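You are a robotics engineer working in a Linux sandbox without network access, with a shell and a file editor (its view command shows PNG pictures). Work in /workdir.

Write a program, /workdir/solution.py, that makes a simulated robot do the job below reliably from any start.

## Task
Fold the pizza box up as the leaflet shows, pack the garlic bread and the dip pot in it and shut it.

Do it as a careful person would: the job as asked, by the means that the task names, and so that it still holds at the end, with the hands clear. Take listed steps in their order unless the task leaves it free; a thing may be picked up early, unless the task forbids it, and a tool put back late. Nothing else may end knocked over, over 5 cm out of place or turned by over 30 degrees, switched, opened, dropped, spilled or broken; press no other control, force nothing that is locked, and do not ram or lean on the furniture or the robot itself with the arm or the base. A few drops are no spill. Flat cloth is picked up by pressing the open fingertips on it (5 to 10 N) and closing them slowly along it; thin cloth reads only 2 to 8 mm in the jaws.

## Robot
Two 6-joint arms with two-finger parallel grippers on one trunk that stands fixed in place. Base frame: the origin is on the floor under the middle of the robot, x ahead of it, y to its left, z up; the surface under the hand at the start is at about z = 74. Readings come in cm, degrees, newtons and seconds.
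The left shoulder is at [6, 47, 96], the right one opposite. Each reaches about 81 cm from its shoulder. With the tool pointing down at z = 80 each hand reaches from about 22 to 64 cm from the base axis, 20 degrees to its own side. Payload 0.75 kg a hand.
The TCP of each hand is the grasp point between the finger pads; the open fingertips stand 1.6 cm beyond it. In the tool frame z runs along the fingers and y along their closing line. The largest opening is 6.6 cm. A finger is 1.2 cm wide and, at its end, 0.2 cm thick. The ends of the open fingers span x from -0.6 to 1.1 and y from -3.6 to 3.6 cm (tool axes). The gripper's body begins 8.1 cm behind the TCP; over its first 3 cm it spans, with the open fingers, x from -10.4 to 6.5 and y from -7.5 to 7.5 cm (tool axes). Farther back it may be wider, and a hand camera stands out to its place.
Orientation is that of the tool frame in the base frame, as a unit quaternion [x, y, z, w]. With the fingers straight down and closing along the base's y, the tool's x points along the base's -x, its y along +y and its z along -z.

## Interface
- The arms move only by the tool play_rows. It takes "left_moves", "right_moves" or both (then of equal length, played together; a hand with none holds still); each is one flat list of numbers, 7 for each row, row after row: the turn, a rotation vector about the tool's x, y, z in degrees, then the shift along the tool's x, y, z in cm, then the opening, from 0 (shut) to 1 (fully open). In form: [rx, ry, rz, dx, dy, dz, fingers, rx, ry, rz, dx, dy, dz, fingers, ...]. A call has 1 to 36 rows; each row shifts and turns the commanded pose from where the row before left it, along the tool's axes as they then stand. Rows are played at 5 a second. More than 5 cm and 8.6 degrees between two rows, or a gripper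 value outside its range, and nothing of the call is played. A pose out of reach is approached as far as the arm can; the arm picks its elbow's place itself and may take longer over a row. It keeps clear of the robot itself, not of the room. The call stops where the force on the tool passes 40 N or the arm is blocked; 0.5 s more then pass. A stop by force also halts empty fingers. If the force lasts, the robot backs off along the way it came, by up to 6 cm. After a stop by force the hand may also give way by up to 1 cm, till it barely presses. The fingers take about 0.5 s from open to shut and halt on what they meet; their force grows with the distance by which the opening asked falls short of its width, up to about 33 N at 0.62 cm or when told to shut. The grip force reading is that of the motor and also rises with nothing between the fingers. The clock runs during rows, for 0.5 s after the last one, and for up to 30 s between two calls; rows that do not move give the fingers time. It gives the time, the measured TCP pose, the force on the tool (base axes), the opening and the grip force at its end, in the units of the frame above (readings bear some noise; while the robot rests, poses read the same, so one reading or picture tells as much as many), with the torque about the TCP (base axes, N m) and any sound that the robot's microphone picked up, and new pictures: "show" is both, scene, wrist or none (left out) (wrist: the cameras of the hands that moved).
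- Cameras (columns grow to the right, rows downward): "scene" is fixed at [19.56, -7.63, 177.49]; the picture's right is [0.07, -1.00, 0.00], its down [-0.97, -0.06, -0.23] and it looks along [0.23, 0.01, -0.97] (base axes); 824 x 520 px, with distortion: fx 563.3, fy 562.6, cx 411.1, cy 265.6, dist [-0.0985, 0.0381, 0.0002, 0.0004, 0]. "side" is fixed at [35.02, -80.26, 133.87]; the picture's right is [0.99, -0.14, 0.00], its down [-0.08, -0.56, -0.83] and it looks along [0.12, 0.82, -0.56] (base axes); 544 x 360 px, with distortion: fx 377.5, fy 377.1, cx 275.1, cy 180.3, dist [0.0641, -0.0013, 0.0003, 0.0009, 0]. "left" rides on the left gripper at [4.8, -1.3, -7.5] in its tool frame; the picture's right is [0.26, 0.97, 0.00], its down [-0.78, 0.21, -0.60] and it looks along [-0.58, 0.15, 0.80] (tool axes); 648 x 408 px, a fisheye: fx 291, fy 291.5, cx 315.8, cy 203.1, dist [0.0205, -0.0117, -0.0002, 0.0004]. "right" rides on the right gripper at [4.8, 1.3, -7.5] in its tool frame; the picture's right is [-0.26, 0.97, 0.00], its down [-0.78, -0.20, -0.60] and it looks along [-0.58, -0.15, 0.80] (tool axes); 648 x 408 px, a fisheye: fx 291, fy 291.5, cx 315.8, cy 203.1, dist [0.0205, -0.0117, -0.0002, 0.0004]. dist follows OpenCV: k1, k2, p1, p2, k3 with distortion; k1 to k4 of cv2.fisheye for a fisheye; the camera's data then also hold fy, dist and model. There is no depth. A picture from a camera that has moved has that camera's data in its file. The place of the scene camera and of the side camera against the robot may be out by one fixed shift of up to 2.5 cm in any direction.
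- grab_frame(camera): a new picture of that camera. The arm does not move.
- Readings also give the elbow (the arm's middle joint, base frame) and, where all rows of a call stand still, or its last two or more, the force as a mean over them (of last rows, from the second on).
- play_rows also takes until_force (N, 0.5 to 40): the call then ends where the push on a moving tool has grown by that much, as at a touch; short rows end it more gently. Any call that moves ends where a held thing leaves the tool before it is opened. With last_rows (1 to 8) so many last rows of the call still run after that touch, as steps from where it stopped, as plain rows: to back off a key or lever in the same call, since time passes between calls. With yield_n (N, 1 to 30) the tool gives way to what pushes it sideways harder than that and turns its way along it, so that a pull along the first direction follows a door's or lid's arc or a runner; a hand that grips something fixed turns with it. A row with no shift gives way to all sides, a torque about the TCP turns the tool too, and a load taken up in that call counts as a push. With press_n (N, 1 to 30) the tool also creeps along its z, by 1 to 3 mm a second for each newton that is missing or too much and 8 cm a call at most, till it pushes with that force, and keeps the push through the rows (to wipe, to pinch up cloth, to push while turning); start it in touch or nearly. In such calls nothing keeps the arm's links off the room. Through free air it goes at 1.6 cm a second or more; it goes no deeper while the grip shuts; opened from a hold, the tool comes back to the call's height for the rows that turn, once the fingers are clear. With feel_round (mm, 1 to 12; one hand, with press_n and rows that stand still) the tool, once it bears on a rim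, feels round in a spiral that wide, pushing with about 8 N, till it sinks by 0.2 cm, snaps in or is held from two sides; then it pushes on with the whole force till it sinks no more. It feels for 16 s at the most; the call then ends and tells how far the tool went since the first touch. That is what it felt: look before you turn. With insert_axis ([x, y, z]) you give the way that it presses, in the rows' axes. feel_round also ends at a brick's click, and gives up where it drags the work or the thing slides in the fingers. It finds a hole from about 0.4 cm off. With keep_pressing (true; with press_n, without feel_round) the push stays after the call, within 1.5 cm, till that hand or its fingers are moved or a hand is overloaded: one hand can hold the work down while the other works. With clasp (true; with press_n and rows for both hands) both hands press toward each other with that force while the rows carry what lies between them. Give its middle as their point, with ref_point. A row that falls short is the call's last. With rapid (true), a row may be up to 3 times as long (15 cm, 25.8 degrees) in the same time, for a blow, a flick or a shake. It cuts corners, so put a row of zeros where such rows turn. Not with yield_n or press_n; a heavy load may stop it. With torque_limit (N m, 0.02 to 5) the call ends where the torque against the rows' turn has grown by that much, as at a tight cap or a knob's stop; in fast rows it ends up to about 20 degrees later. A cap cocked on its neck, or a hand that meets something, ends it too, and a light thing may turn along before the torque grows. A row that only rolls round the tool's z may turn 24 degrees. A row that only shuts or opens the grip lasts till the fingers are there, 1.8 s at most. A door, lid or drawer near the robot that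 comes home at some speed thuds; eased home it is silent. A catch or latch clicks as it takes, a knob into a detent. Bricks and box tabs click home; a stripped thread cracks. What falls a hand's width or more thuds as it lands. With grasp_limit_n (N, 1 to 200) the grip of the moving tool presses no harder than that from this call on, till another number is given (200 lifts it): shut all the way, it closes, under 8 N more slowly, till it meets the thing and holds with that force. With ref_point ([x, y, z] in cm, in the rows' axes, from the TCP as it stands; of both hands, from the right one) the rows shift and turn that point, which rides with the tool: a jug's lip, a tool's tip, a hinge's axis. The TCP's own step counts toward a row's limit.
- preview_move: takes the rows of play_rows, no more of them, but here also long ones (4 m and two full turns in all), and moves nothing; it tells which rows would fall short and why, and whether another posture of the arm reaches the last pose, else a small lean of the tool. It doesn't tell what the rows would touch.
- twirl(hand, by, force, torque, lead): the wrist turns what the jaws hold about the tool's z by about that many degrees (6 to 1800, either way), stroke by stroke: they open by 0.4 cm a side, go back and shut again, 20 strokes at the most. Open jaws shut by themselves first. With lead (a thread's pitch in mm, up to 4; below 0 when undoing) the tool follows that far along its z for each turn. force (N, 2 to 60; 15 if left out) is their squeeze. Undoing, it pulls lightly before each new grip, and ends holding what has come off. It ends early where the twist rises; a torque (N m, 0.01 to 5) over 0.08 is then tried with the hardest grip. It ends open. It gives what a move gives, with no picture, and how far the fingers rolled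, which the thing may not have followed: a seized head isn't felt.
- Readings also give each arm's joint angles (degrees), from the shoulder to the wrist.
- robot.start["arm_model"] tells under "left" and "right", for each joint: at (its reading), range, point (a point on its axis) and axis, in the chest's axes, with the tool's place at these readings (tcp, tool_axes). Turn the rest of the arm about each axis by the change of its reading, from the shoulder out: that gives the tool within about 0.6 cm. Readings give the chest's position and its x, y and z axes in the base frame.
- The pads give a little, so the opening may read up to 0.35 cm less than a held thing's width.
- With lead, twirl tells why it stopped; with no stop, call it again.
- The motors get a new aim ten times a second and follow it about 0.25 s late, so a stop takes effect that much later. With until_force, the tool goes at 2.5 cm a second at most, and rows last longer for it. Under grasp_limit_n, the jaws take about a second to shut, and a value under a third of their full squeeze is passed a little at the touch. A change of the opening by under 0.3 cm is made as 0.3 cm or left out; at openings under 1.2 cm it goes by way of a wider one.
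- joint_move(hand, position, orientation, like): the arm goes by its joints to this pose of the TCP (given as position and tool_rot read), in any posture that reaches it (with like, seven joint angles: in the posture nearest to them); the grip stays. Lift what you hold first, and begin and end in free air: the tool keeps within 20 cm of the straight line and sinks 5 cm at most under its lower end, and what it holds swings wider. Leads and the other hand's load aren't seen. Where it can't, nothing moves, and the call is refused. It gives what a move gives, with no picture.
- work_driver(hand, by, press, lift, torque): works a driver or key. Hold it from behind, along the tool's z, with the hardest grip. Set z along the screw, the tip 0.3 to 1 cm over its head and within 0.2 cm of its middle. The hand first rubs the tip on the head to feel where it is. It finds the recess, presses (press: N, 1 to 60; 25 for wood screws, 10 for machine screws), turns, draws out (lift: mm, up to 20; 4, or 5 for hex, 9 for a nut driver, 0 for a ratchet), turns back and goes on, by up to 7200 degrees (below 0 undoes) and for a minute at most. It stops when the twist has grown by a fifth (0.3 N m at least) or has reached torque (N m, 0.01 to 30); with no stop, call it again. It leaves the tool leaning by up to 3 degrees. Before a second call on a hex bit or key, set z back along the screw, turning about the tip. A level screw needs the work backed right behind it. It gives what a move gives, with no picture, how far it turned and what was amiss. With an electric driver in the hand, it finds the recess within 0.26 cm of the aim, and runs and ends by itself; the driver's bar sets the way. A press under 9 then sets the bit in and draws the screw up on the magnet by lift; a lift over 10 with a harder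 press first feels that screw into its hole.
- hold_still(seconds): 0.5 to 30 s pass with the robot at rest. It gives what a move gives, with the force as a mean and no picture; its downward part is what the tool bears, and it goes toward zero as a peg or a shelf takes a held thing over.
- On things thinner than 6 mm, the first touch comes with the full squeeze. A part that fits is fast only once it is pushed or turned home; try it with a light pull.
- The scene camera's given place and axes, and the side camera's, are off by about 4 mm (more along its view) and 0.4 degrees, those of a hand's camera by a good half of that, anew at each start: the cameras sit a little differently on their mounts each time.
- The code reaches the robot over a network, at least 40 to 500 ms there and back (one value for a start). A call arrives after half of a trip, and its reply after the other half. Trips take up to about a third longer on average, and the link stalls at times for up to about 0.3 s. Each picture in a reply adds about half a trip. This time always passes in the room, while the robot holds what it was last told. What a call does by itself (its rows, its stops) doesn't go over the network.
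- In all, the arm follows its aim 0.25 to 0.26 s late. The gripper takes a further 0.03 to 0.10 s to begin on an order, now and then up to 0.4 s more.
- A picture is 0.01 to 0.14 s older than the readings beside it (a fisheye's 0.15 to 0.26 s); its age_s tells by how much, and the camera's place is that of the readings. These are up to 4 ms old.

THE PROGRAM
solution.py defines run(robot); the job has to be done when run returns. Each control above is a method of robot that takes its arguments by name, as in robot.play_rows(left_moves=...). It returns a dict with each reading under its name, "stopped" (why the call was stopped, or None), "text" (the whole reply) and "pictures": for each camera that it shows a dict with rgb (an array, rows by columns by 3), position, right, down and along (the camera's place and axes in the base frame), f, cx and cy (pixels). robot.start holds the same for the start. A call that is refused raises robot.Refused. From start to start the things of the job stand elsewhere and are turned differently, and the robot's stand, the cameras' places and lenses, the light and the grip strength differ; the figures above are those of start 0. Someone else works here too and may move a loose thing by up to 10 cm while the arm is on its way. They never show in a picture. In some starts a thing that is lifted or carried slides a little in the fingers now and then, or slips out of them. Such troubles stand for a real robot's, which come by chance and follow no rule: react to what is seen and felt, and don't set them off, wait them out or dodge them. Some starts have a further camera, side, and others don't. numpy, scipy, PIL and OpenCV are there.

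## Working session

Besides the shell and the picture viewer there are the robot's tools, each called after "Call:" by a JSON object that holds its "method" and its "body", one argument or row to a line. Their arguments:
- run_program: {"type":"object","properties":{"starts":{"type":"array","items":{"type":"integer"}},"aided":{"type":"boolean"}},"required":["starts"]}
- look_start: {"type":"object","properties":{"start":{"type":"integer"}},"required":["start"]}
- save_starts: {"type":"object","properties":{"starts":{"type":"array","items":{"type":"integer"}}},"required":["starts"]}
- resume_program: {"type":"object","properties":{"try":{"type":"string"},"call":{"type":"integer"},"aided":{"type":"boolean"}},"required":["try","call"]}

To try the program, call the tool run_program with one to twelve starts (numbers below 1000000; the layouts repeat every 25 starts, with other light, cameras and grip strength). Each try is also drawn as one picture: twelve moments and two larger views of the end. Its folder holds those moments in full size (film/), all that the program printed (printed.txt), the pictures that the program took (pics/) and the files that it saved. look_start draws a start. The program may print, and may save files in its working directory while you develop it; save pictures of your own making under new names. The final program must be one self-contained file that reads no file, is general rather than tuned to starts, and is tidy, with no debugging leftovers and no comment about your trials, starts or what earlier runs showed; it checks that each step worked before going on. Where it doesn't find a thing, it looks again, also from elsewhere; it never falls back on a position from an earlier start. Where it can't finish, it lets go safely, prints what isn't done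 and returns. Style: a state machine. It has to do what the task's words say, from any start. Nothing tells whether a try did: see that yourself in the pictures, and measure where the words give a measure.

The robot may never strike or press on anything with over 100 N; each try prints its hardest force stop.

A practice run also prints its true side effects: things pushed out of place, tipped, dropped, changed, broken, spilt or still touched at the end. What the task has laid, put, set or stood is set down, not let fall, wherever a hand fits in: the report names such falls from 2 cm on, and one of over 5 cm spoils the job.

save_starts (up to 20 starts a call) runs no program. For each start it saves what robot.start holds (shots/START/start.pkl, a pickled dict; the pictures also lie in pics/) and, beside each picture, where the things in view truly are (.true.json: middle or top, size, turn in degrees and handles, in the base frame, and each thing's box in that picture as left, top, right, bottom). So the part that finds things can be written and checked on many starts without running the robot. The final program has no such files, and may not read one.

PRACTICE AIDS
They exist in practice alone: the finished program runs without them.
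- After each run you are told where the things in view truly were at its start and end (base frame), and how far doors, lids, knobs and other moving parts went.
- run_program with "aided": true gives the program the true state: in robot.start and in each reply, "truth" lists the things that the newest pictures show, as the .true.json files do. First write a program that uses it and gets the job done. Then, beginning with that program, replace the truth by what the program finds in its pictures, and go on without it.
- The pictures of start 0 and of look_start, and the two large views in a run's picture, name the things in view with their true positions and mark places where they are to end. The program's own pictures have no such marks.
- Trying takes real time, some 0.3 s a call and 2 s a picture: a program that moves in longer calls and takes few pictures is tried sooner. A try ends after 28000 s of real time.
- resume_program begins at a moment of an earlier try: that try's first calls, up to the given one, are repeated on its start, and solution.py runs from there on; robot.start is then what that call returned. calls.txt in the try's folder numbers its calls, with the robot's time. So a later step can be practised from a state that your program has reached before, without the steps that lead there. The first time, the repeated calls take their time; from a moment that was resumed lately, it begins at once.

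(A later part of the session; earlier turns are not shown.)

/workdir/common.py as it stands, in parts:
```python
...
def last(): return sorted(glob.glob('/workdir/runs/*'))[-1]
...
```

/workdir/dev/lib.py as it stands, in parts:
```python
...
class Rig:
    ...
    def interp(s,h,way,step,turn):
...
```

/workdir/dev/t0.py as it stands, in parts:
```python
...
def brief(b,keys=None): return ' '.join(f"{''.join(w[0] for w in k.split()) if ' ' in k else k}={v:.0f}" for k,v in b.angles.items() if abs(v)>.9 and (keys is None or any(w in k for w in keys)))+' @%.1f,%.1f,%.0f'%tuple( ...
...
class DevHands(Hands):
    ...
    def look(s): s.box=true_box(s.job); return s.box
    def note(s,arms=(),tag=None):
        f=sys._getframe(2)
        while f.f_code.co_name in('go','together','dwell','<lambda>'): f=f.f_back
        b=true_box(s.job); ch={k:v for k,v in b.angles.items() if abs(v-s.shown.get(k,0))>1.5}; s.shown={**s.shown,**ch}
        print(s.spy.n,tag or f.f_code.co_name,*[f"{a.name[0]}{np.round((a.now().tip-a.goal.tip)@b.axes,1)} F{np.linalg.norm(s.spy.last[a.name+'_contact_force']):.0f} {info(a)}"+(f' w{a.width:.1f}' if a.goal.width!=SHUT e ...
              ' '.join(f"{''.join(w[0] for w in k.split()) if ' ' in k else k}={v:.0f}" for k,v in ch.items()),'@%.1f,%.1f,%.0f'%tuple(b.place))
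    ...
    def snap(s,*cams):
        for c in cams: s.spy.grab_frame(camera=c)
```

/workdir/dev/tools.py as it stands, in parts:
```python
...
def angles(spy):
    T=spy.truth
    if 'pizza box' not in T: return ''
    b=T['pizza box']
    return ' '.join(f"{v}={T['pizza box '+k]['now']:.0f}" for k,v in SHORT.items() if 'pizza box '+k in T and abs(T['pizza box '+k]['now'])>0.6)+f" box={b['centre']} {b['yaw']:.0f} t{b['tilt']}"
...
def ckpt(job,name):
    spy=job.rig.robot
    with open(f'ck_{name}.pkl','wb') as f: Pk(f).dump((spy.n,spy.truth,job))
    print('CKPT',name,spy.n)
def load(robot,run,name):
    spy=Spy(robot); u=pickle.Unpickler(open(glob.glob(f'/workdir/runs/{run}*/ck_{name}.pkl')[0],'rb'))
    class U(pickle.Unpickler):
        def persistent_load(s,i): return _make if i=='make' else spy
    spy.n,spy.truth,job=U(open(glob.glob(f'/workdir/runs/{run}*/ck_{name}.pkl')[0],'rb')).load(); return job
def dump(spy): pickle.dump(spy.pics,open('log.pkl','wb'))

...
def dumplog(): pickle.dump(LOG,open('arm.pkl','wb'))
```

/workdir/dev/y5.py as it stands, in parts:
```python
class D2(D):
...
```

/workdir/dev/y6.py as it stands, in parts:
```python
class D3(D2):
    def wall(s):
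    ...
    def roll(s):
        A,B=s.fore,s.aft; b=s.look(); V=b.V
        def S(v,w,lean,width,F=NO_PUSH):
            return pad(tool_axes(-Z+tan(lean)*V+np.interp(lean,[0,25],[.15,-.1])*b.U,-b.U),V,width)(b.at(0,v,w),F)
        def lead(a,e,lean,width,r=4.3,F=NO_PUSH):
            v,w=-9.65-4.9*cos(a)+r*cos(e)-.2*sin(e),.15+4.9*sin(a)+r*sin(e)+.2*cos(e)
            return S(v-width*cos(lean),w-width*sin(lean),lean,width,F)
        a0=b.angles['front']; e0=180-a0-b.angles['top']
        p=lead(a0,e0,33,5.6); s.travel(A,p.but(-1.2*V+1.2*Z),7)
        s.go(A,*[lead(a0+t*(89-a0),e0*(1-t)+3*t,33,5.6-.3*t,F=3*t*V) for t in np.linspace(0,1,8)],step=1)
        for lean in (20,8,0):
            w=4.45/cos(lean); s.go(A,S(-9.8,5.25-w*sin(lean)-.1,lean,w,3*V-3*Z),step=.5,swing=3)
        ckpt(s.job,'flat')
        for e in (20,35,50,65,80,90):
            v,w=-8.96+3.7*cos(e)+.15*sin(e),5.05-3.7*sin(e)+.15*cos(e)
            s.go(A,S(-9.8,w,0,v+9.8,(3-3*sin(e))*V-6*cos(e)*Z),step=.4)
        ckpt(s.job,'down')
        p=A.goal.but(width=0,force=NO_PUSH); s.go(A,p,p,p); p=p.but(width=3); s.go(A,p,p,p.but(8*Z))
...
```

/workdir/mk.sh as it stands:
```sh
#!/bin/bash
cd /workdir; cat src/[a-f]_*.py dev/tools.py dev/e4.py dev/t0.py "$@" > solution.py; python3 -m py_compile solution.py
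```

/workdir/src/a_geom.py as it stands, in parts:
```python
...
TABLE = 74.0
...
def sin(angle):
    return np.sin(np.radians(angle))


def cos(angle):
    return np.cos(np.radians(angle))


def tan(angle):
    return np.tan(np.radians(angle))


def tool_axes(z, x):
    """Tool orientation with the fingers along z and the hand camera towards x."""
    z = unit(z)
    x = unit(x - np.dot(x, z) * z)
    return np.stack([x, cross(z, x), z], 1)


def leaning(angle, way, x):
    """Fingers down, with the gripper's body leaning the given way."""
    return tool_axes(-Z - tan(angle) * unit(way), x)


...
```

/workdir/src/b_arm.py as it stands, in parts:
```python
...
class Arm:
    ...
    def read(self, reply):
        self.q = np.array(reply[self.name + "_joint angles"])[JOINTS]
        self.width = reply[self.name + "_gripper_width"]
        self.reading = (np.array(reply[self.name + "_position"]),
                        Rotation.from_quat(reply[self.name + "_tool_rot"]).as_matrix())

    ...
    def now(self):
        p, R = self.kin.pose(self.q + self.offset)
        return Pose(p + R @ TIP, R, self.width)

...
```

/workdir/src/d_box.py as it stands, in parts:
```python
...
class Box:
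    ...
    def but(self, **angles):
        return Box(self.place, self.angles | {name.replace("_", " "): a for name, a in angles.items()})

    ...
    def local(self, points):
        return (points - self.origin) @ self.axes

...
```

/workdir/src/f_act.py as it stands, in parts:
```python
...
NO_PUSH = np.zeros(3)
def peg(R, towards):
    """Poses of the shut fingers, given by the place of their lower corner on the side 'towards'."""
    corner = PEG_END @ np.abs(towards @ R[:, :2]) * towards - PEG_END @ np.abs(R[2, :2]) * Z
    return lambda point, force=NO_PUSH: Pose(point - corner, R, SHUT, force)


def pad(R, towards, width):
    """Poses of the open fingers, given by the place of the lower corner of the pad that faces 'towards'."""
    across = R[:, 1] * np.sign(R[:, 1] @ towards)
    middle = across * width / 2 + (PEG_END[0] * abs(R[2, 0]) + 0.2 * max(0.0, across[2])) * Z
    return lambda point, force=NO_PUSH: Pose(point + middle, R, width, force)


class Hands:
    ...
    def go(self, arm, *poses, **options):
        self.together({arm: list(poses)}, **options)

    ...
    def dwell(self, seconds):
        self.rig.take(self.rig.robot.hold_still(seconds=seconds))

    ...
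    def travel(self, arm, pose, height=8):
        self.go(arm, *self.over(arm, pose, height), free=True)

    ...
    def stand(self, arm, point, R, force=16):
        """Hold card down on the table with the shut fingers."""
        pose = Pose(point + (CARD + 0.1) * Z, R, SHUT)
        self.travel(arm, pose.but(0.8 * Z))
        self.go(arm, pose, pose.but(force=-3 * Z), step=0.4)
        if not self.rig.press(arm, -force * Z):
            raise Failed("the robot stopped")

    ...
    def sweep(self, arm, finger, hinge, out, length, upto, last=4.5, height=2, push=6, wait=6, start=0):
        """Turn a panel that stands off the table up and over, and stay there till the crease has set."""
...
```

View /workdir/m1.png

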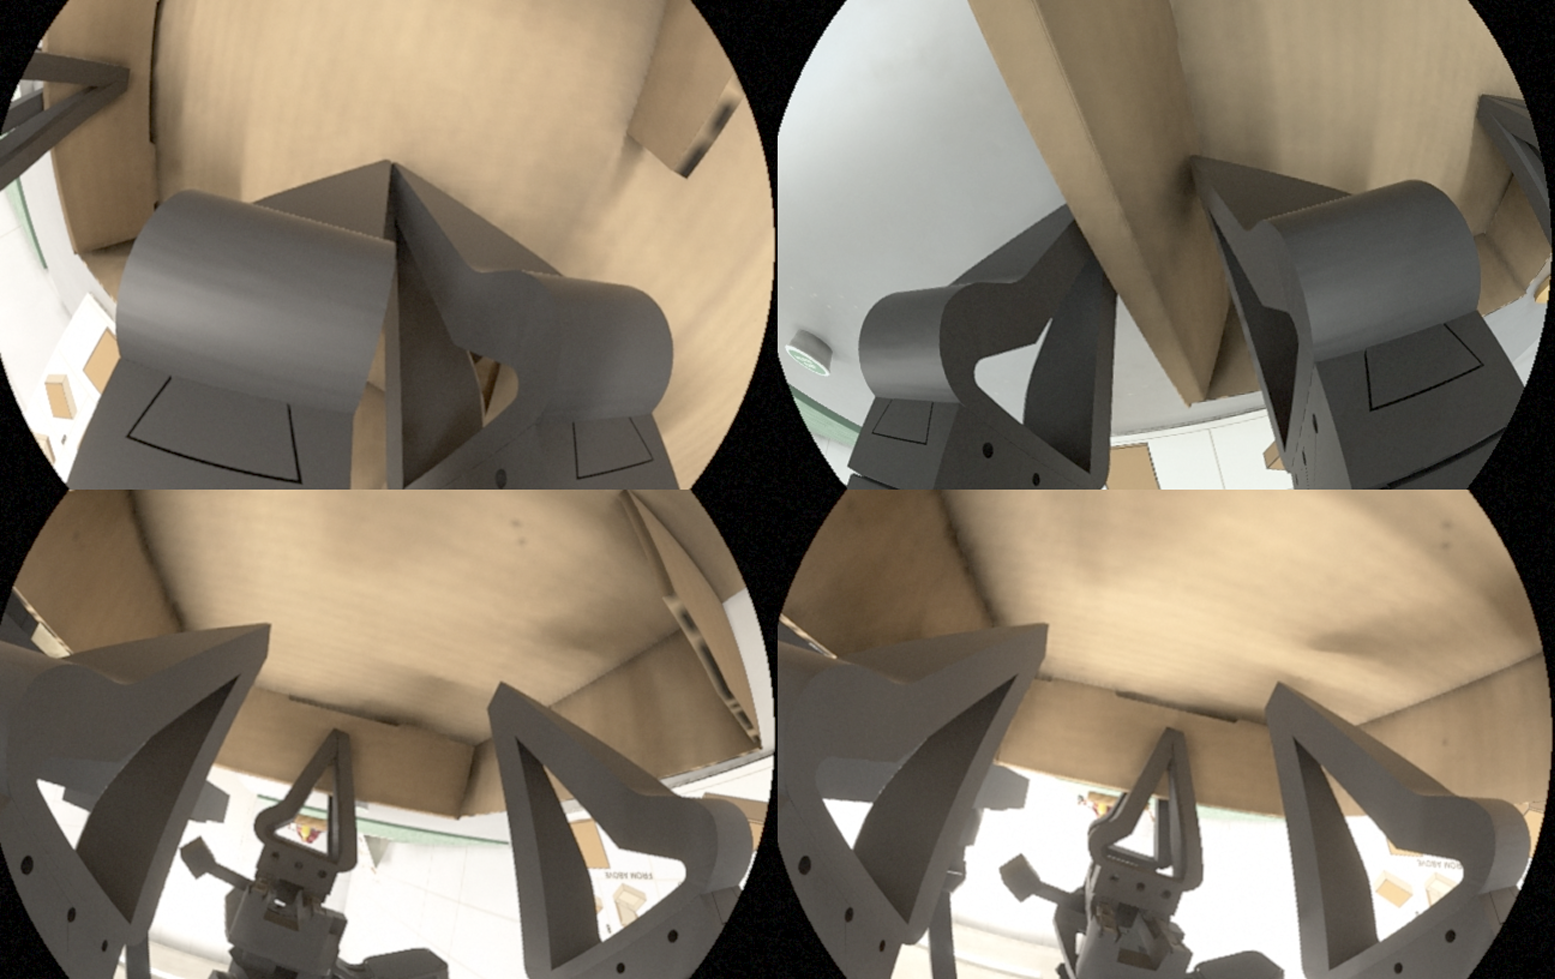

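```bash
cd /workdir; cat > dev/r.py <<'E'
def run(robot):
    job=load(robot,'083','down'); d=D3(job); spy=d.spy; A,B=d.fore,d.aft
    try:
        b=d.look(); p=A.goal.but(width=0,force=NO_PUSH)
        for up,F in ((.2,3),(.5,6),(.8,9),(1.2,12),(1.2,0),(.6,-5),(0,-8)):
            d.go(A,p.but(up*Z,force=F*Z),step=.3)
        d.snap('left'); p=p.but(width=3); d.go(A,p,p,p.but(8*Z)); ckpt(job,'front')
    except Failed as e: print('FAILED',e)
    print(brief(d.look())); dumplog(); dump(spy)
E
./mk.sh dev/y4.py dev/y5.py dev/y6.py dev/r.py
```

```text
(no output)
```

Call:
{"method": "resume_program", "body": {
  "try": "083_start1",
  "call": 174,
  "aided": true
}}

```text
start 1: the program ran to its end; ended at 416 s after 9 calls; force stops 0; side effects: pizza box is still touched; picture: runs/085_start1/film.png
truly, at the start (base frame, cm): pizza box middle [38.6, -1.4, 74.1], turned 7.0 degrees; garlic bread middle [56.6, 39.3, 75.2], turned 115.0 degrees; pizza box inside top [38.5, -1.2, 74.3], turned 7.0 degrees; dip pot middle [41.4, -38.5, 75.1], turned 73.0 degrees; pizza box back wall middle [37.0, 10.6, 74.1], turned to -0.0 degrees (shut 90.0, open 0.0); pizza box left back ear middle [25.5, 9.0, 74.1], turned to 0.0 degrees (shut 90.0, open 0.0); pizza box lid middle [35.5, 22.1, 74.1], turned to 0.0 degrees (shut 90.0, open 0.0); pizza box left lid wing middle [24.9, 21.1, 74.1], turned to 0.0 degrees (shut 90.0, open 0.0); pizza box right back ear middle [48.5, 12.1, 74.1], turned to 0.0 degrees (shut 90.0, open 0.0); pizza box left side middle [27.0, -2.9, 74.1], turned to 0.0 degrees (shut 90.0, open 0.0); pizza box left front ear middle [28.7, -15.1, 74.1], turned to -0.0 degrees (shut 90.0, open 0.0); pizza box right lid wing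 middle [46.0, 23.8, 74.1], turned to 0.0 degrees (shut 90.0, open 0.0); pizza box front wall middle [40.1, -13.4, 74.1], turned to -0.0 degrees (shut 90.0, open 0.0); pizza box wall top middle [40.5, -16.2, 74.1], turned to -0.0 degrees (shut 90.0, open 0.0); pizza box inner wall middle [40.9, -18.9, 74.1], turned to 0.0 degrees (shut 90.0, open 0.0); pizza box right side middle [50.1, 0.1, 74.1], turned to 0.0 degrees (shut 90.0, open 0.0)
truly, at the end (base frame, cm): pizza box middle [34.5, 4.2, 74.1], turned -1.0 degrees; garlic bread middle [56.6, 39.3, 75.2], turned 115.0 degrees; pizza box inside top [34.5, 4.3, 74.3], turned -1.0 degrees; dip pot middle [41.4, -38.5, 75.1], turned 73.0 degrees; pizza box inner wall middle [34.3, -5.7, 79.1], turned to 32.7 degrees (shut 90.0, open 0.0); pizza box back wall middle [34.7, 16.3, 74.2], turned to 0.0 degrees (shut 90.0, open 0.0); pizza box right back ear middle [41.0, 13.7, 76.5], turned to 83.8 degrees (shut 90.0, open 0.0); pizza box wall top middle [34.3, -8.3, 78.3], turned to 80.6 degrees (shut 90.0, open 0.0); pizza box left back ear middle [28.2, 13.8, 76.6], turned to 85.1 degrees (shut 90.0, open 0.0); pizza box front wall middle [34.3, -7.0, 76.1], turned to 51.5 degrees (shut 90.0, open 0.0); pizza box right side middle [43.6, 4.0, 76.6], turned to 91.2 degrees (shut 90.0, open 0.0); pizza box left front ear middle [28.1, -5.2, 76.6], turned to 86.6 degrees (shut 90.0, open 0.0); pizza box left side middle [25.3, 4.3, 76.6], turned to 89.1 degrees (shut 90.0, open 0.0); pizza box lid middle [34.9, 27.9, 74.2], turned to -0.0 degrees (shut 90.0, open 0.0); pizza box right lid wing middle [45.5, 28.1, 74.2], turned to 0.1 degrees (shut 90.0, open 0.0); pizza box left lid wing middle [24.2, 28.4, 74.2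], turned to 0.1 degrees (shut 90.0, open 0.0)
truly, parts that move: pizza box back wall turns from 90 (shut) to 0 (open) degrees: -0 at the start, -0 to 3.9 on the way, 0 at the end; pizza box left back ear turns from 90 (shut) to 0 (open) degrees: 0 at the start, 0 to 85.1 on the way, 85.1 at the end; pizza box lid turns from 90 (shut) to 0 (open) degrees: 0 at the start, 0 to 0 on the way, -0 at the end; pizza box left lid wing turns from 90 (shut) to 0 (open) degrees: 0 at the start, 0 to 0.1 on the way, 0.1 at the end; pizza box right back ear turns from 90 (shut) to 0 (open) degrees: 0 at the start, 0 to 83.8 on the way, 83.8 at the end; pizza box left side turns from 90 (shut) to 0 (open) degrees: 0 at the start, 0 to 90.7 on the way, 89.1 at the end; pizza box left front ear turns from 90 (shut) to 0 (open) degrees: -0 at the start, -0 to 86.6 on the way, 86.6 at the end; pizza box right lid wing turns from 90 (shut) to 0 (open) degrees: 0 at the start, 0 to 0.1 on the way, 0.1 at the end
175 run r[0.  0.6 0.2] F23 d50p51 w2.2 front=89 top=97 inner=62 ns=91 nfe=90 nbe=85 fs=91 ffe=90 fbe=84 @34.9,4.0,-1
176 run r[-0.1  0.5  0.1] F27 d50p52 w2.2  @34.9,3.9,-1
177 run r[-0.1  0.4  0.1] F26 d50p52 w2.1 back=2 @34.9,3.9,-1
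178 run r[-0.   0.4  0.4] F20 d50p53 w2.1 back=4 @34.9,3.8,-1
179 run r[-0.1  0.4 -0.1] F6 d50p53 w2.1 back=2 @34.9,3.8,-1
180 run r[-0.2  0.3 -0.1] F20 d50p52 w2.1 inner=64 back=0 @34.8,3.8,-1
181 run r[-0.2  0.3  0.4] F27 d49p51 w2.1  @34.8,3.8,-1
183 run r[-0.  -0.1 -0.1] F10 d50p62 w3.0 front=52 top=81 inner=33 ns=89 @34.8,3.8,-1
CKPT front 183
front=52 top=81 inner=33 ns=89 nfe=90 nbe=85 fs=91 ffe=90 fbe=84 @34.8,3.8,-1
```

```bash
cd /workdir
python3 - <<'E'
s=open('dev/y6.py').read()
a=s.index("        ckpt(s.job,'flat')"); b=s.index('def run')
s=s[:a]+'''        ckpt(s.job,'flat'); s.down()
    def down(s,r=4.3):
        A,B=s.fore,s.aft; b=s.look(); V=b.V
        S=lambda v,w,width,F=NO_PUSH:pad(tool_axes(-Z+.15*b.U,-b.U),V,width)(b.at(0,v,w),F)
        def at(e):
            v,w=-8.96+r*cos(e)+.15*sin(e),5.05-r*sin(e)+.15*cos(e)
            return S(-9.95,w,v+9.95+.15,-5*cos(e)*Z)
        for es in ((0,10,20,30),(40,50,60),(68,72)):
            s.go(A,*[at(e) for e in es],step=.4,grasp_limit_n=10)
        ckpt(s.job,'down')
        p=A.goal.but(width=0,force=NO_PUSH); s.go(A,p,p,p,grasp_limit_n=200); print('grip',s.spy.last[A.name+'_gripper_force']); s.dwell(3); s.note([A])
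        p=p.but(width=3); s.go(A,p,p,p.but(8*Z))
'''
open('dev/y6.py','w').write(s)
E
cat > dev/r.py <<'E'
def run(robot):
    job=load(robot,'082','bent'); d=D3(job); spy=d.spy; A,B=d.fore,d.aft
    try:
        b=d.look(); V=b.V; d.sweep(A,peg(leaning(25,-V+.15*b.U,-b.U),V),b.at(0,-14.55),-b.V,5.42,92,5,push=4,start=b.angles['top']+b.angles['front'],wait=2)
        d.wall(); ckpt(job,'wall'); d.roll(); ckpt(job,'front')
    except Failed as e: print('FAILED',e)
    print(brief(d.look())); dumplog(); dump(spy)
E
./mk.sh dev/y4.py dev/y5.py dev/y6.py dev/r.py
```

```text
(no output)
```

Call:
{"method": "resume_program", "body": {
  "try": "082_start1",
  "call": 151,
  "aided": true
}}

```text
start 1: the program ran to its end; ended at 389 s after 14 calls; force stops 1, the hardest at 45 N; side effects: pizza box is still touched; picture: runs/086_start1/film.png
truly, at the start (base frame, cm): pizza box middle [38.6, -1.4, 74.1], turned 7.0 degrees; garlic bread middle [56.6, 39.3, 75.2], turned 115.0 degrees; pizza box inside top [38.5, -1.2, 74.3], turned 7.0 degrees; dip pot middle [41.4, -38.5, 75.1], turned 73.0 degrees; pizza box back wall middle [37.0, 10.6, 74.1], turned to -0.0 degrees (shut 90.0, open 0.0); pizza box left back ear middle [25.5, 9.0, 74.1], turned to 0.0 degrees (shut 90.0, open 0.0); pizza box lid middle [35.5, 22.1, 74.1], turned to 0.0 degrees (shut 90.0, open 0.0); pizza box left lid wing middle [24.9, 21.1, 74.1], turned to 0.0 degrees (shut 90.0, open 0.0); pizza box right back ear middle [48.5, 12.1, 74.1], turned to 0.0 degrees (shut 90.0, open 0.0); pizza box left side middle [27.0, -2.9, 74.1], turned to 0.0 degrees (shut 90.0, open 0.0); pizza box left front ear middle [28.7, -15.1, 74.1], turned to -0.0 degrees (shut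 90.0, open 0.0); pizza box right lid wing middle [46.0, 23.8, 74.1], turned to 0.0 degrees (shut 90.0, open 0.0); pizza box front wall middle [40.1, -13.4, 74.1], turned to -0.0 degrees (shut 90.0, open 0.0); pizza box wall top middle [40.5, -16.2, 74.1], turned to -0.0 degrees (shut 90.0, open 0.0); pizza box inner wall middle [40.9, -18.9, 74.1], turned to 0.0 degrees (shut 90.0, open 0.0); pizza box right side middle [50.1, 0.1, 74.1], turned to 0.0 degrees (shut 90.0, open 0.0)
truly, at the end (base frame, cm): pizza box middle [34.6, 4.5, 74.1], turned 0.0 degrees; garlic bread middle [56.6, 39.3, 75.2], turned 115.0 degrees; pizza box inside top [34.6, 4.7, 74.3], turned 0.0 degrees; dip pot middle [41.4, -38.5, 75.1], turned 73.0 degrees; pizza box inner wall middle [34.5, -12.7, 76.0], turned to -0.5 degrees (shut 90.0, open 0.0); pizza box back wall middle [34.7, 16.7, 74.2], turned to 0.0 degrees (shut 90.0, open 0.0); pizza box right back ear middle [41.2, 14.1, 76.7], turned to 83.8 degrees (shut 90.0, open 0.0); pizza box wall top middle [34.5, -10.3, 74.7], turned to 24.4 degrees (shut 90.0, open 0.0); pizza box left back ear middle [28.2, 14.1, 76.6], turned to 85.1 degrees (shut 90.0, open 0.0); pizza box right side middle [43.8, 4.5, 76.6], turned to 88.1 degrees (shut 90.0, open 0.0); pizza box front wall middle [34.5, -7.6, 74.3], turned to 4.4 degrees (shut 90.0, open 0.0); pizza box left side middle [25.4, 4.6, 76.6], turned to 89.0 degrees (shut 90.0, open 0.0); pizza box right front ear middle [40.9, -5.3, 76.7], turned to 81.1 degrees (shut 90.0, open 0.0); pizza box left front ear middle [28.2, -5.1, 76.7], turned to 83.4 degrees (shut 90.0, open 0.0); pizza box lid middle [34.8, 28.3, 74.2], turned to -0.0 degrees (shut 90.0, open 0.0); pizza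 box right lid wing middle [45.4, 28.5, 74.2], turned to 0.1 degrees (shut 90.0, open 0.0)
truly, parts that move: pizza box back wall turns from 90 (shut) to 0 (open) degrees: -0 at the start, -0.4 to -0 on the way, 0 at the end; pizza box left back ear turns from 90 (shut) to 0 (open) degrees: 0 at the start, 0 to 85.2 on the way, 85.1 at the end; pizza box lid turns from 90 (shut) to 0 (open) degrees: 0 at the start, 0 to 0.1 on the way, -0 at the end; pizza box left lid wing turns from 90 (shut) to 0 (open) degrees: 0 at the start, 0 to 0.1 on the way, 0.1 at the end; pizza box right back ear turns from 90 (shut) to 0 (open) degrees: 0 at the start, 0 to 83.9 on the way, 83.8 at the end; pizza box left side turns from 90 (shut) to 0 (open) degrees: 0 at the start, 0 to 90.9 on the way, 89 at the end; pizza box left front ear turns from 90 (shut) to 0 (open) degrees: -0 at the start, -0 to 83.5 on the way, 83.4 at the end; pizza box right lid wing turns from 90 (shut) to 0 (open) degrees: 0 at the start, 0 to 0.1 on the way, 0.1 at the end
153 sweep r[-0.1  0.4  0.5] F18 d41p38 front=15 top=70 inner=9 ns=89 nfe=83 nbe=85 fs=88 ffe=81 fbe=84 @35.1,3.8,0
154 dwelt top=72 @35.1,3.8,0
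155 sweep r[ 0.1 -0.   0.1] F16 d38p38 front=9 top=39 inner=1 @35.1,3.8,0
160 wall r[-0.2  0.6  0.5] F11 d42p35 front=5 top=24 inner=-2 @34.9,4.1,0
161 wall r[-0.4  0.4 -0.1] F17 d44p37  @34.9,4.1,0
162 dwelt  @34.9,4.1,0
163 wall r[ 0.1 -0.  -0.1] F18 d41p35  @34.9,4.1,0
CKPT wall 163
   TEXT 165 stops so far: 1, the hardest at 45 N
   TEXT 165 stopped in row 4 (right hand): the force on the tool passed its limit at 45 N (the readings are from after the stop); the commanded pose is now the measured one
stopped: stopped in row 4 (right hand): the force on the tool passed its limit at 45 N (the readings are from after the stop); the commanded pose is now the measured one
165 roll r[0. 0. 0.] F8 d36p36 w5.6  @34.9,4.1,0
FAILED the robot stopped
front=4 top=24 ns=89 nfe=83 nbe=85 fs=88 ffe=81 fbe=84 @34.9,4.1,0
```

```bash
cd /workdir; cat > dev/r.py <<'E'
def run(robot):
    job=load(robot,'083','flat'); d=D3(job); spy=d.spy; A,B=d.fore,d.aft
    try:
        d.down(); ckpt(job,'front')
    except Failed as e: print('FAILED',e)
    print(brief(d.look())); dumplog(); dump(spy)
E
./mk.sh dev/y4.py dev/y5.py dev/y6.py dev/r.py
```

```text
(no output)
```

Call:
{"method": "resume_program", "body": {
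  "try": "083_start1",
  "call": 168,
  "aided": true
}}

```text
start 1: the program ran to its end; ended at 405 s after 2 calls; force stops 0; side effects: pizza box is still touched; pizza box front is still touched; pizza box inner is still touched; picture: runs/087_start1/film.png
truly, at the start (base frame, cm): pizza box middle [38.6, -1.4, 74.1], turned 7.0 degrees; garlic bread middle [56.6, 39.3, 75.2], turned 115.0 degrees; pizza box inside top [38.5, -1.2, 74.3], turned 7.0 degrees; dip pot middle [41.4, -38.5, 75.1], turned 73.0 degrees; pizza box back wall middle [37.0, 10.6, 74.1], turned to -0.0 degrees (shut 90.0, open 0.0); pizza box left back ear middle [25.5, 9.0, 74.1], turned to 0.0 degrees (shut 90.0, open 0.0); pizza box lid middle [35.5, 22.1, 74.1], turned to 0.0 degrees (shut 90.0, open 0.0); pizza box left lid wing middle [24.9, 21.1, 74.1], turned to 0.0 degrees (shut 90.0, open 0.0); pizza box right back ear middle [48.5, 12.1, 74.1], turned to 0.0 degrees (shut 90.0, open 0.0); pizza box left side middle [27.0, -2.9, 74.1], turned to 0.0 degrees (shut 90.0, open 0.0); pizza box left front ear middle [28.7, -15.1, 74.1], turned to -0.0 degrees (shut 90.0, open 0.0); pizza box right lid wing middle [46.0, 23.8, 74.1], turned to 0.0 degrees (shut 90.0, open 0.0); pizza box front wall middle [40.1, -13.4, 74.1], turned to -0.0 degrees (shut 90.0, open 0.0); pizza box wall top middle [40.5, -16.2, 74.1], turned to -0.0 degrees (shut 90.0, open 0.0); pizza box inner wall middle [40.9, -18.9, 74.1], turned to 0.0 degrees (shut 90.0, open 0.0); pizza box right side middle [50.1, 0.1, 74.1], turned to 0.0 degrees (shut 90.0, open 0.0)
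truly, at the end (base frame, cm): pizza box middle [34.7, 4.5, 74.1], turned 0.0 degrees; garlic bread middle [56.6, 39.3, 75.2], turned 115.0 degrees; pizza box inside top [34.7, 4.7, 74.3], turned 0.0 degrees; dip pot middle [41.4, -38.5, 75.1], turned 73.0 degrees; pizza box inner wall middle [34.6, -3.2, 77.0], turned to 48.1 degrees (shut 90.0, open 0.0); pizza box front wall middle [34.6, -5.2, 76.6], turned to 88.4 degrees (shut 90.0, open 0.0); pizza box wall top middle [34.6, -5.0, 79.0], turned to 98.0 degrees (shut 90.0, open 0.0); pizza box right front ear middle [40.8, -4.9, 76.5], turned to 89.6 degrees (shut 90.0, open 0.0); pizza box left front ear middle [28.4, -4.8, 76.5], turned to 89.6 degrees (shut 90.0, open 0.0); pizza box back wall middle [34.8, 16.6, 74.2], turned to 0.0 degrees (shut 90.0, open 0.0); pizza box right back ear middle [41.1, 14.0, 76.5], turned to 83.8 degrees (shut 90.0, open 0.0); pizza box left back ear middle [28.4, 14.1, 76.5], turned to 85.1 degrees (shut 90.0, open 0.0); pizza box right side middle [43.8, 4.4, 76.6], turned to 91.2 degrees (shut 90.0, open 0.0); pizza box left side middle [25.6, 4.6, 76.6], turned to 91.5 degrees (shut 90.0, open 0.0); pizza box lid middle [34.9, 28.2, 74.2], turned to -0.0 degrees (shut 90.0, open 0.0); pizza box right lid wing middle [45.5, 28.4, 74.2], turned to 0.1 degrees (shut 90.0, open 0.0)
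truly, parts that move: pizza box back wall turns from 90 (shut) to 0 (open) degrees: -0 at the start, -0 to -0 on the way, 0 at the end; pizza box left back ear turns from 90 (shut) to 0 (open) degrees: 0 at the start, 0 to 85.1 on the way, 85.1 at the end; pizza box lid turns from 90 (shut) to 0 (open) degrees: 0 at the start, 0 to 0 on the way, -0 at the end; pizza box left lid wing turns from 90 (shut) to 0 (open) degrees: 0 at the start, 0 to 0 on the way, 0 at the end; pizza box right back ear turns from 90 (shut) to 0 (open) degrees: 0 at the start, 0 to 83.8 on the way, 83.8 at the end; pizza box left side turns from 90 (shut) to 0 (open) degrees: 0 at the start, 0 to 91.7 on the way, 91.5 at the end; pizza box left front ear turns from 90 (shut) to 0 (open) degrees: -0 at the start, -0 to 103.8 on the way, 89.6 at the end; pizza box right lid wing turns from 90 (shut) to 0 (open) degrees: 0 at the start, 0 to 0.1 on the way, 0.1 at the end
169 down r[0.1 0.3 1.2] F25 d51p58 w5.3 front=87 top=90 inner=16 ns=92 nfe=102 nbe=85 fs=91 ffe=90 fbe=84 @35.0,4.1,0
   TEXT 170 stopped in row 6 (right hand): the held thing left the tool; the commanded pose is now the measured one
stopped: stopped in row 6 (right hand): the held thing left the tool; the commanded pose is now the measured one
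170 down r[0. 0. 0.] F2 d51p53 w3.6 top=98 inner=48 nfe=90 @35.0,4.1,0
FAILED the robot stopped
front=88 top=98 inner=48 ns=92 nfe=90 nbe=85 fs=91 ffe=90 fbe=84 @35.0,4.1,0
```

```bash
cd /workdir; cat > dev/r.py <<'E'
def run(robot):
    job=load(robot,'083','down'); d=D3(job); spy=d.spy; A,B=d.fore,d.aft
    def g(): print('   grip',spy.last[A.name+'_gripper_force'],A.width,'%.1f %.1f %.1f'%tuple(d.look().angles[k] for k in('front','top','inner')),b.local(A.now().tip))
    try:
        b=d.look(); V=b.V; p=A.goal.but(force=NO_PUSH); d.quiet=True; d.dwell(.5); g()
        p=p.but(-.3*Z+.5*V,width=3.1); d.go(A,p,p.but(-.6*Z+.2*V),step=.3); g(); p=A.goal.but(width=0); d.go(A,p,p,p); g()
        p=A.now().but(width=0)
        for dv in (-.6,.4,-1,.4):
            d.go(A,p.but(dv*V,force=dv*8*V),step=.3); g()
        for F in (6,-8,6):
            d.go(A,p.but(force=F*Z+.1*F*V)); g()
    except Failed as e: print('FAILED',e)
    print(brief(d.look())); dumplog(); dump(spy)
E
./mk.sh dev/y4.py dev/y5.py dev/y6.py dev/r.py
```

```text
(no output)
```

Call:
{"method": "resume_program", "body": {
  "try": "083_start1",
  "call": 174,
  "aided": true
}}

```text
start 1: the program ran to its end; ended at 417 s after 7 calls; force stops 1, the hardest at 40 N; side effects: pizza box is still touched; pizza box front is still touched; pizza box inner is still touched; picture: runs/088_start1/film.png
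truly, at the start (base frame, cm): pizza box middle [38.6, -1.4, 74.1], turned 7.0 degrees; garlic bread middle [56.6, 39.3, 75.2], turned 115.0 degrees; pizza box inside top [38.5, -1.2, 74.3], turned 7.0 degrees; dip pot middle [41.4, -38.5, 75.1], turned 73.0 degrees; pizza box back wall middle [37.0, 10.6, 74.1], turned to -0.0 degrees (shut 90.0, open 0.0); pizza box left back ear middle [25.5, 9.0, 74.1], turned to 0.0 degrees (shut 90.0, open 0.0); pizza box lid middle [35.5, 22.1, 74.1], turned to 0.0 degrees (shut 90.0, open 0.0); pizza box left lid wing middle [24.9, 21.1, 74.1], turned to 0.0 degrees (shut 90.0, open 0.0); pizza box right back ear middle [48.5, 12.1, 74.1], turned to 0.0 degrees (shut 90.0, open 0.0); pizza box left side middle [27.0, -2.9, 74.1], turned to 0.0 degrees (shut 90.0, open 0.0); pizza box left front ear middle [28.7, -15.1, 74.1], turned to -0.0 degrees (shut 90.0, open 0.0); pizza box right lid wing middle [46.0, 23.8, 74.1], turned to 0.0 degrees (shut 90.0, open 0.0); pizza box front wall middle [40.1, -13.4, 74.1], turned to -0.0 degrees (shut 90.0, open 0.0); pizza box wall top middle [40.5, -16.2, 74.1], turned to -0.0 degrees (shut 90.0, open 0.0); pizza box inner wall middle [40.9, -18.9, 74.1], turned to 0.0 degrees (shut 90.0, open 0.0); pizza box right side middle [50.1, 0.1, 74.1], turned to 0.0 degrees (shut 90.0, open 0.0)
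truly, at the end (base frame, cm): pizza box middle [34.7, 4.4, 74.1], turned 0.0 degrees; garlic bread middle [56.6, 39.3, 75.2], turned 115.0 degrees; pizza box inside top [34.7, 4.6, 74.3], turned 0.0 degrees; dip pot middle [41.4, -38.5, 75.1], turned 73.0 degrees; pizza box front wall middle [34.7, -5.3, 76.6], turned to 89.7 degrees (shut 90.0, open 0.0); pizza box inner wall middle [34.7, -4.5, 76.9], turned to 106.5 degrees (shut 90.0, open 0.0); pizza box wall top middle [34.7, -5.0, 79.2], turned to 69.8 degrees (shut 90.0, open 0.0); pizza box back wall middle [34.8, 16.5, 74.1], turned to 0.0 degrees (shut 90.0, open 0.0); pizza box right back ear middle [41.1, 14.0, 76.5], turned to 83.8 degrees (shut 90.0, open 0.0); pizza box left back ear middle [28.4, 14.0, 76.6], turned to 85.1 degrees (shut 90.0, open 0.0); pizza box right side middle [43.8, 4.4, 76.6], turned to 91.2 degrees (shut 90.0, open 0.0); pizza box left side middle [25.6, 4.4, 76.6], turned to 90.6 degrees (shut 90.0, open 0.0); pizza box lid middle [34.8, 28.1, 74.1], turned to -0.0 degrees (shut 90.0, open 0.0); pizza box right lid wing middle [45.4, 28.4, 74.2], turned to 0.1 degrees (shut 90.0, open 0.0); pizza box left lid wing middle [24.2, 28.5, 74.2], turned to 0.1 degrees (shut 90.0, open 0.0); pizza box lid flap middle [34.8, 39.3, 74.2], turned to 0.0 degrees (shut 90.0, open 0.0)
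truly, parts that move: pizza box back wall turns from 90 (shut) to 0 (open) degrees: -0 at the start, -0 to -0 on the way, 0 at the end; pizza box left back ear turns from 90 (shut) to 0 (open) degrees: 0 at the start, 0 to 85.1 on the way, 85.1 at the end; pizza box lid turns from 90 (shut) to 0 (open) degrees: 0 at the start, 0 to 0 on the way, -0 at the end; pizza box left lid wing turns from 90 (shut) to 0 (open) degrees: 0 at the start, 0 to 0.1 on the way, 0.1 at the end; pizza box right back ear turns from 90 (shut) to 0 (open) degrees: 0 at the start, 0 to 83.8 on the way, 83.8 at the end; pizza box left side turns from 90 (shut) to 0 (open) degrees: 0 at the start, 0 to 90.7 on the way, 90.6 at the end; pizza box left front ear turns from 90 (shut) to 0 (open) degrees: -0 at the start, -0 to -0 on the way, -0 at the end; pizza box right lid wing turns from 90 (shut) to 0 (open) degrees: 0 at the start, 0 to 0.1 on the way, 0.1 at the end
175 dwelt front=89 top=97 inner=62 ns=91 nfe=90 nbe=85 fs=91 ffe=90 fbe=84 @35.0,4.1,-1
   grip 18.1 2.2 88.7 97.1 62.0 [ 0.1  -8.68  1.71]
   grip 0.8 3.2 88.6 97.8 56.4 [-0.07 -8.29  0.51]
   grip 20.8 2.56 88.8 97.4 61.5 [-0.07 -8.38  0.46]
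   grip 20.3 2.44 88.8 93.7 66.7 [-0.11 -8.54  0.48]
   grip 21.7 2.4 88.8 91.7 69.5 [-0.03 -8.54  0.48]
   grip 20.4 1.8 88.8 77.8 90.7 [-0.1  -9.1   0.49]
   TEXT 181 stops so far: 1, the hardest at 40 N
   TEXT 181 stopped in row 5 (right hand): the force on the tool passed its limit at 40 N (the readings are from after the stop); the commanded pose is now the measured one
stopped: stopped in row 5 (right hand): the force on the tool passed its limit at 40 N (the readings are from after the stop); the commanded pose is now the measured one
FAILED the robot stopped
front=90 top=70 inner=106 ns=91 nfe=90 nbe=85 fs=91 ffe=90 fbe=84 @35.0,4.0,0
```

```bash
cd /workdir; cat > dev/r.py <<'E'
def run(robot):
    job=load(robot,'083','down'); d=D3(job); spy=d.spy; A,B=d.fore,d.aft
    def g(): print('   grip',spy.last[A.name+'_gripper_force'],A.width,'%.1f %.1f %.1f'%tuple(d.look().angles[k] for k in('front','top','inner')),b.local(A.now().tip),spy.last[A.name+'_contact_force'],d.box.place)
    try:
        b=d.look(); V=b.V; p=A.goal.but(force=NO_PUSH); d.quiet=True
        p=p.but(-.3*Z+.5*V,width=3.1); d.go(A,p,p.but(-.5*Z+.2*V),step=.3); g(); p=A.goal.but(width=0); d.go(A,p,p,p); g()
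        for F in (4,8,11,13,13,10,6):
            p=A.now().but(width=0); p.tip+=Z*(TABLE+.7-p.tip[2]); p.R=A.goal.R
            d.go(A,p.but(force=-F*V),p.but(force=-F*V)); g()
            if A.width<1.15: break
        p=A.now().but(width=0); d.go(A,p,p); g(); ckpt(job,'through')
        for F in (4,8,12):
            d.go(A,p.but(force=-F*Z)); g()
        p=p.but(width=3); d.go(A,p,p,p.but(8*Z)); g(); ckpt(job,'front')
    except Failed as e: print('FAILED',e)
    print(brief(d.look())); dumplog(); dump(spy)
E
./mk.sh dev/y4.py dev/y5.py dev/y6.py dev/r.py
```

```text
(no output)
```

Call:
{"method": "resume_program", "body": {
  "try": "083_start1",
  "call": 174,
  "aided": true
}}

```text
start 1: the program ran to its end; ended at 422 s after 14 calls; force stops 0; side effects: pizza box is still touched; picture: runs/089_start1/film.png
truly, at the start (base frame, cm): pizza box middle [38.6, -1.4, 74.1], turned 7.0 degrees; garlic bread middle [56.6, 39.3, 75.2], turned 115.0 degrees; pizza box inside top [38.5, -1.2, 74.3], turned 7.0 degrees; dip pot middle [41.4, -38.5, 75.1], turned 73.0 degrees; pizza box back wall middle [37.0, 10.6, 74.1], turned to -0.0 degrees (shut 90.0, open 0.0); pizza box left back ear middle [25.5, 9.0, 74.1], turned to 0.0 degrees (shut 90.0, open 0.0); pizza box lid middle [35.5, 22.1, 74.1], turned to 0.0 degrees (shut 90.0, open 0.0); pizza box left lid wing middle [24.9, 21.1, 74.1], turned to 0.0 degrees (shut 90.0, open 0.0); pizza box right back ear middle [48.5, 12.1, 74.1], turned to 0.0 degrees (shut 90.0, open 0.0); pizza box left side middle [27.0, -2.9, 74.1], turned to 0.0 degrees (shut 90.0, open 0.0); pizza box left front ear middle [28.7, -15.1, 74.1], turned to -0.0 degrees (shut 90.0, open 0.0); pizza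 box right lid wing middle [46.0, 23.8, 74.1], turned to 0.0 degrees (shut 90.0, open 0.0); pizza box front wall middle [40.1, -13.4, 74.1], turned to -0.0 degrees (shut 90.0, open 0.0); pizza box wall top middle [40.5, -16.2, 74.1], turned to -0.0 degrees (shut 90.0, open 0.0); pizza box inner wall middle [40.9, -18.9, 74.1], turned to 0.0 degrees (shut 90.0, open 0.0); pizza box right side middle [50.1, 0.1, 74.1], turned to 0.0 degrees (shut 90.0, open 0.0)
truly, at the end (base frame, cm): pizza box middle [34.7, 4.4, 74.1], turned 0.0 degrees; garlic bread middle [56.6, 39.3, 75.2], turned 115.0 degrees; pizza box inside top [34.7, 4.6, 74.3], turned 0.0 degrees; dip pot middle [41.4, -38.5, 75.1], turned 73.0 degrees; pizza box wall top middle [34.7, -5.0, 79.1], turned to 83.1 degrees (shut 90.0, open 0.0); pizza box back wall middle [34.8, 16.6, 74.1], turned to 0.0 degrees (shut 90.0, open 0.0); pizza box right back ear middle [41.1, 14.0, 76.5], turned to 83.8 degrees (shut 90.0, open 0.0); pizza box inner wall middle [34.7, -4.0, 76.8], turned to 82.6 degrees (shut 90.0, open 0.0); pizza box front wall middle [34.6, -5.3, 76.6], turned to 88.6 degrees (shut 90.0, open 0.0); pizza box left back ear middle [28.4, 14.0, 76.6], turned to 85.1 degrees (shut 90.0, open 0.0); pizza box left front ear middle [28.5, -4.9, 76.6], turned to 89.5 degrees (shut 90.0, open 0.0); pizza box right side middle [43.8, 4.4, 76.6], turned to 91.2 degrees (shut 90.0, open 0.0); pizza box left side middle [25.6, 4.5, 76.6], turned to 90.6 degrees (shut 90.0, open 0.0); pizza box lid middle [34.9, 28.2, 74.1], turned to -0.0 degrees (shut 90.0, open 0.0); pizza box right lid wing middle [45.5, 28.4, 74.2], turned to 0.1 degrees (shut 90.0, open 0.0); pizza box left lid wing middle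 [24.2, 28.6, 74.2], turned to 0.1 degrees (shut 90.0, open 0.0)
truly, parts that move: pizza box back wall turns from 90 (shut) to 0 (open) degrees: -0 at the start, -0 to -0 on the way, 0 at the end; pizza box left back ear turns from 90 (shut) to 0 (open) degrees: 0 at the start, 0 to 85.1 on the way, 85.1 at the end; pizza box lid turns from 90 (shut) to 0 (open) degrees: 0 at the start, 0 to 0 on the way, -0 at the end; pizza box left lid wing turns from 90 (shut) to 0 (open) degrees: 0 at the start, 0 to 0.1 on the way, 0.1 at the end; pizza box right back ear turns from 90 (shut) to 0 (open) degrees: 0 at the start, 0 to 83.8 on the way, 83.8 at the end; pizza box left side turns from 90 (shut) to 0 (open) degrees: 0 at the start, 0 to 90.7 on the way, 90.6 at the end; pizza box left front ear turns from 90 (shut) to 0 (open) degrees: -0 at the start, -0 to 89.5 on the way, 89.5 at the end; pizza box right lid wing turns from 90 (shut) to 0 (open) degrees: 0 at the start, 0 to 0.1 on the way, 0.1 at the end
   grip 1.3 3.2 88.7 97.8 57.3 [-0.05 -8.37  0.55] [-10.0, -13.4, 4.6] [34.95  4.11 -1.  ]
   grip 21.3 2.52 88.8 96.8 62.4 [-0.03 -8.38  0.55] [-4.2, -7.8, 8.3] [34.95  4.11 -1.  ]
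   grip 20.6 2.52 88.7 96.5 62.8 [-0.01 -8.45  0.5 ] [-8.5, -12.0, 3.9] [34.95  4.11 -1.  ]
   grip 20.3 2.52 88.7 96.0 63.5 [-0.03 -8.49  0.5 ] [-3.2, 6.2, 4.1] [34.95  4.11 -1.  ]
   grip 21.2 2.48 88.7 95.4 64.4 [-0.03 -8.49  0.5 ] [1.6, 16.4, 5.0] [34.95  4.11 -1.  ]
   grip 21.0 2.48 88.8 94.7 65.3 [ 0.01 -8.55  0.51] [0.1, 15.3, 6.2] [34.95  4.11  0.  ]
   grip 19.8 2.48 88.8 94.1 66.3 [ 0.03 -8.56  0.51] [1.1, 14.7, 6.0] [34.95  4.01  0.  ]
   grip 20.9 2.44 88.8 93.3 67.2 [-0.   -8.62  0.46] [3.9, 19.0, 6.2] [34.95  4.01  0.  ]
   grip 20.5 2.16 88.6 86.2 77.8 [-0.04 -8.72  0.54] [5.3, 15.3, -6.5] [34.95  4.01  0.  ]
   grip 21.1 2.08 88.6 83.8 81.5 [-0.04 -8.71  0.57] [-10.9, -19.0, 6.5] [34.95  4.01  0.  ]
CKPT through 184
   grip 21.4 2.08 88.6 83.5 81.9 [-0.06 -8.74  0.48] [-9.5, -18.3, 13.3] [34.95  4.01  0.  ]
   grip 20.9 2.04 88.6 83.2 82.3 [-0.08 -8.77  0.48] [-1.9, -3.7, 17.0] [34.95  4.01  0.  ]
   grip 21.0 2.04 88.6 83.0 82.7 [-0.02 -8.73  0.53] [-6.6, -12.9, 20.1] [34.95  4.01  0.  ]
   grip 0.0 3.04 88.6 83.1 82.6 [-0.19 -8.73  8.48] [-2.0, -3.7, -9.2] [34.95  4.01  0.  ]
CKPT front 188
front=89 top=83 inner=83 ns=91 nfe=90 nbe=85 fs=91 ffe=90 fbe=84 @35.0,4.0,0
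```

```bash
cd /workdir
cat > dev/y6.py <<'E'
class D3(D2):
    def g(s,tag=''):
        A=s.fore; b=s.look(); print('  ',s.spy.n,tag,'grip',s.spy.last[A.name+'_gripper_force'],'w',A.width,*['%.0f'%b.angles[k] for k in('front','top','inner','near front ear','far front ear','near side','far side')],b.local(A.now().tip),np.round(s.spy.last[A.name+'_contact_force']),b.place)
    def wall(s):
        A,B=s.fore,s.aft; b=s.look(); V=b.V
        s.stand(B,b.at(0,5.5),leaning(27,V,-b.U),16); b=s.look(); V=b.V
        f=peg(leaning(38,-V+.15*b.U,-b.U),V); h=b.at(0,-9.65); L=5.0
        def P(a,F=0,off=0):
            al,rd=sin(a)*Z-cos(a)*V,cos(a)*Z+sin(a)*V; r=np.interp(a,[20,50],[L,4.0])
            return f(h+r*al-np.interp(a,[20,50,90],[.3,.6,.15])*rd+.15*Z-off*V,F*rd-F*np.interp(a,[20,60],[1.2,0])*al)
        s.travel(A,P(6,0,3.2).but(.3*Z),7); s.go(A,P(6,0,1),step=.8)
        s.go(A,P(6),P(6,2),*[P(a,5) for a in np.arange(10,46,5)],step=.6); s.go(A,*[P(a,5) for a in np.arange(48,89,5)]); s.dwell(5)
        s.go(A,*[P(a) for a in (80,70,60,50)],P(45,0,1.5),step=1.2)
    def S(s,v,w,lean,width,F=NO_PUSH):
        b=s.box; return pad(tool_axes(-Z+tan(lean)*b.V+np.interp(lean,[10,30],[.12,-.1])*b.U,-b.U),b.V,width)(b.at(0,v,w),F)
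    def roll(s):
        A,B=s.fore,s.aft; b=s.look(); V=b.V; S=s.S; s.quiet=True
        def lead(a,e,lean,width,r=4.3,F=NO_PUSH):
            v,w=-9.65-4.9*cos(a)+r*cos(e)-.2*sin(e),.15+4.9*sin(a)+r*sin(e)+.2*cos(e)
            return S(v-width*cos(lean),w-width*sin(lean),lean,width,F)
        a0=b.angles['front']; e0=180-a0-b.angles['top']
        p=lead(a0,e0,35,3.0); s.travel(A,p.but(-1.2*V+.6*Z),7)
        for a,e,w in ((62,e0-22,3.2),(76,e0-40,4),(88,15,5),(89,3,5.4)):
            s.go(A,lead(a,e,35,w,F=3*V),step=1); s.g(f'a{a}')
        for lean in (20,8,0):
            w=4.75/cos(lean); s.go(A,S(-9.95,5.25-w*sin(lean)-.1,lean,w,1*V-3*Z),step=.5,swing=3)
        s.g('flat'); ckpt(s.job,'flat'); s.down()
    def down(s,r=3.9):
        A,B=s.fore,s.aft; b=s.look(); V=b.V; s.quiet=True; last=-10; F=2
        for _ in range(14):
            e=np.degrees(np.arcsin(np.clip((5.15-b.local(A.now().tip)[2])/r,0,1)))
            if e>58: break
            F=min(F+4,16) if e<last+4 else 5; last=e; e+=12
            v,w=-8.96+r*cos(e)+.15*sin(e),5.05-r*sin(e)+.15*cos(e)
            s.go(A,s.S(-10.05,w,0,v+10.05+.1,-F*Z),step=.4); s.g('e%.0f F%d'%(e,F))
        s.go(A,s.S(-10,.6,0,3.1),step=.3); s.g('low'); ckpt(s.job,'down'); s.click()
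    def click(s):
        A,B=s.fore,s.aft; b=s.look(); V=b.V; s.quiet=True
        p=A.goal.but(width=0,force=NO_PUSH); s.go(A,p,p,p); s.g('sq')
        for lean,F in ((4,4),(8,8),(8,12),(3,10),(0,6),(0,0)):
            q=s.S(-9.8,.6,lean,A.width).but(width=0,force=-F*V); s.go(A,q,q); s.g(f'l{lean} F{F}')
        ckpt(s.job,'through')
        s.go(A,A.goal.but(force=-8*Z)); s.g('press')
        p=A.goal.but(width=3,force=NO_PUSH); s.go(A,p,p,p.but(8*Z)); s.g('off')
E
cat > dev/r.py <<'E'
def run(robot):
    job=load(robot,'082','bent'); d=D3(job); spy=d.spy; A,B=d.fore,d.aft
    try:
        b=d.look(); V=b.V; d.sweep(A,peg(leaning(25,-V+.15*b.U,-b.U),V),b.at(0,-14.55),-b.V,5.42,126,5,push=4,start=b.angles['top']+b.angles['front'],wait=4)
        d.wall(); ckpt(job,'wall'); d.roll(); ckpt(job,'front')
    except Failed as e: print('FAILED',e)
    print(brief(d.look())); dumplog(); dump(spy)
E
./mk.sh dev/y4.py dev/y5.py dev/y6.py dev/r.py
```

```text
(no output)
```

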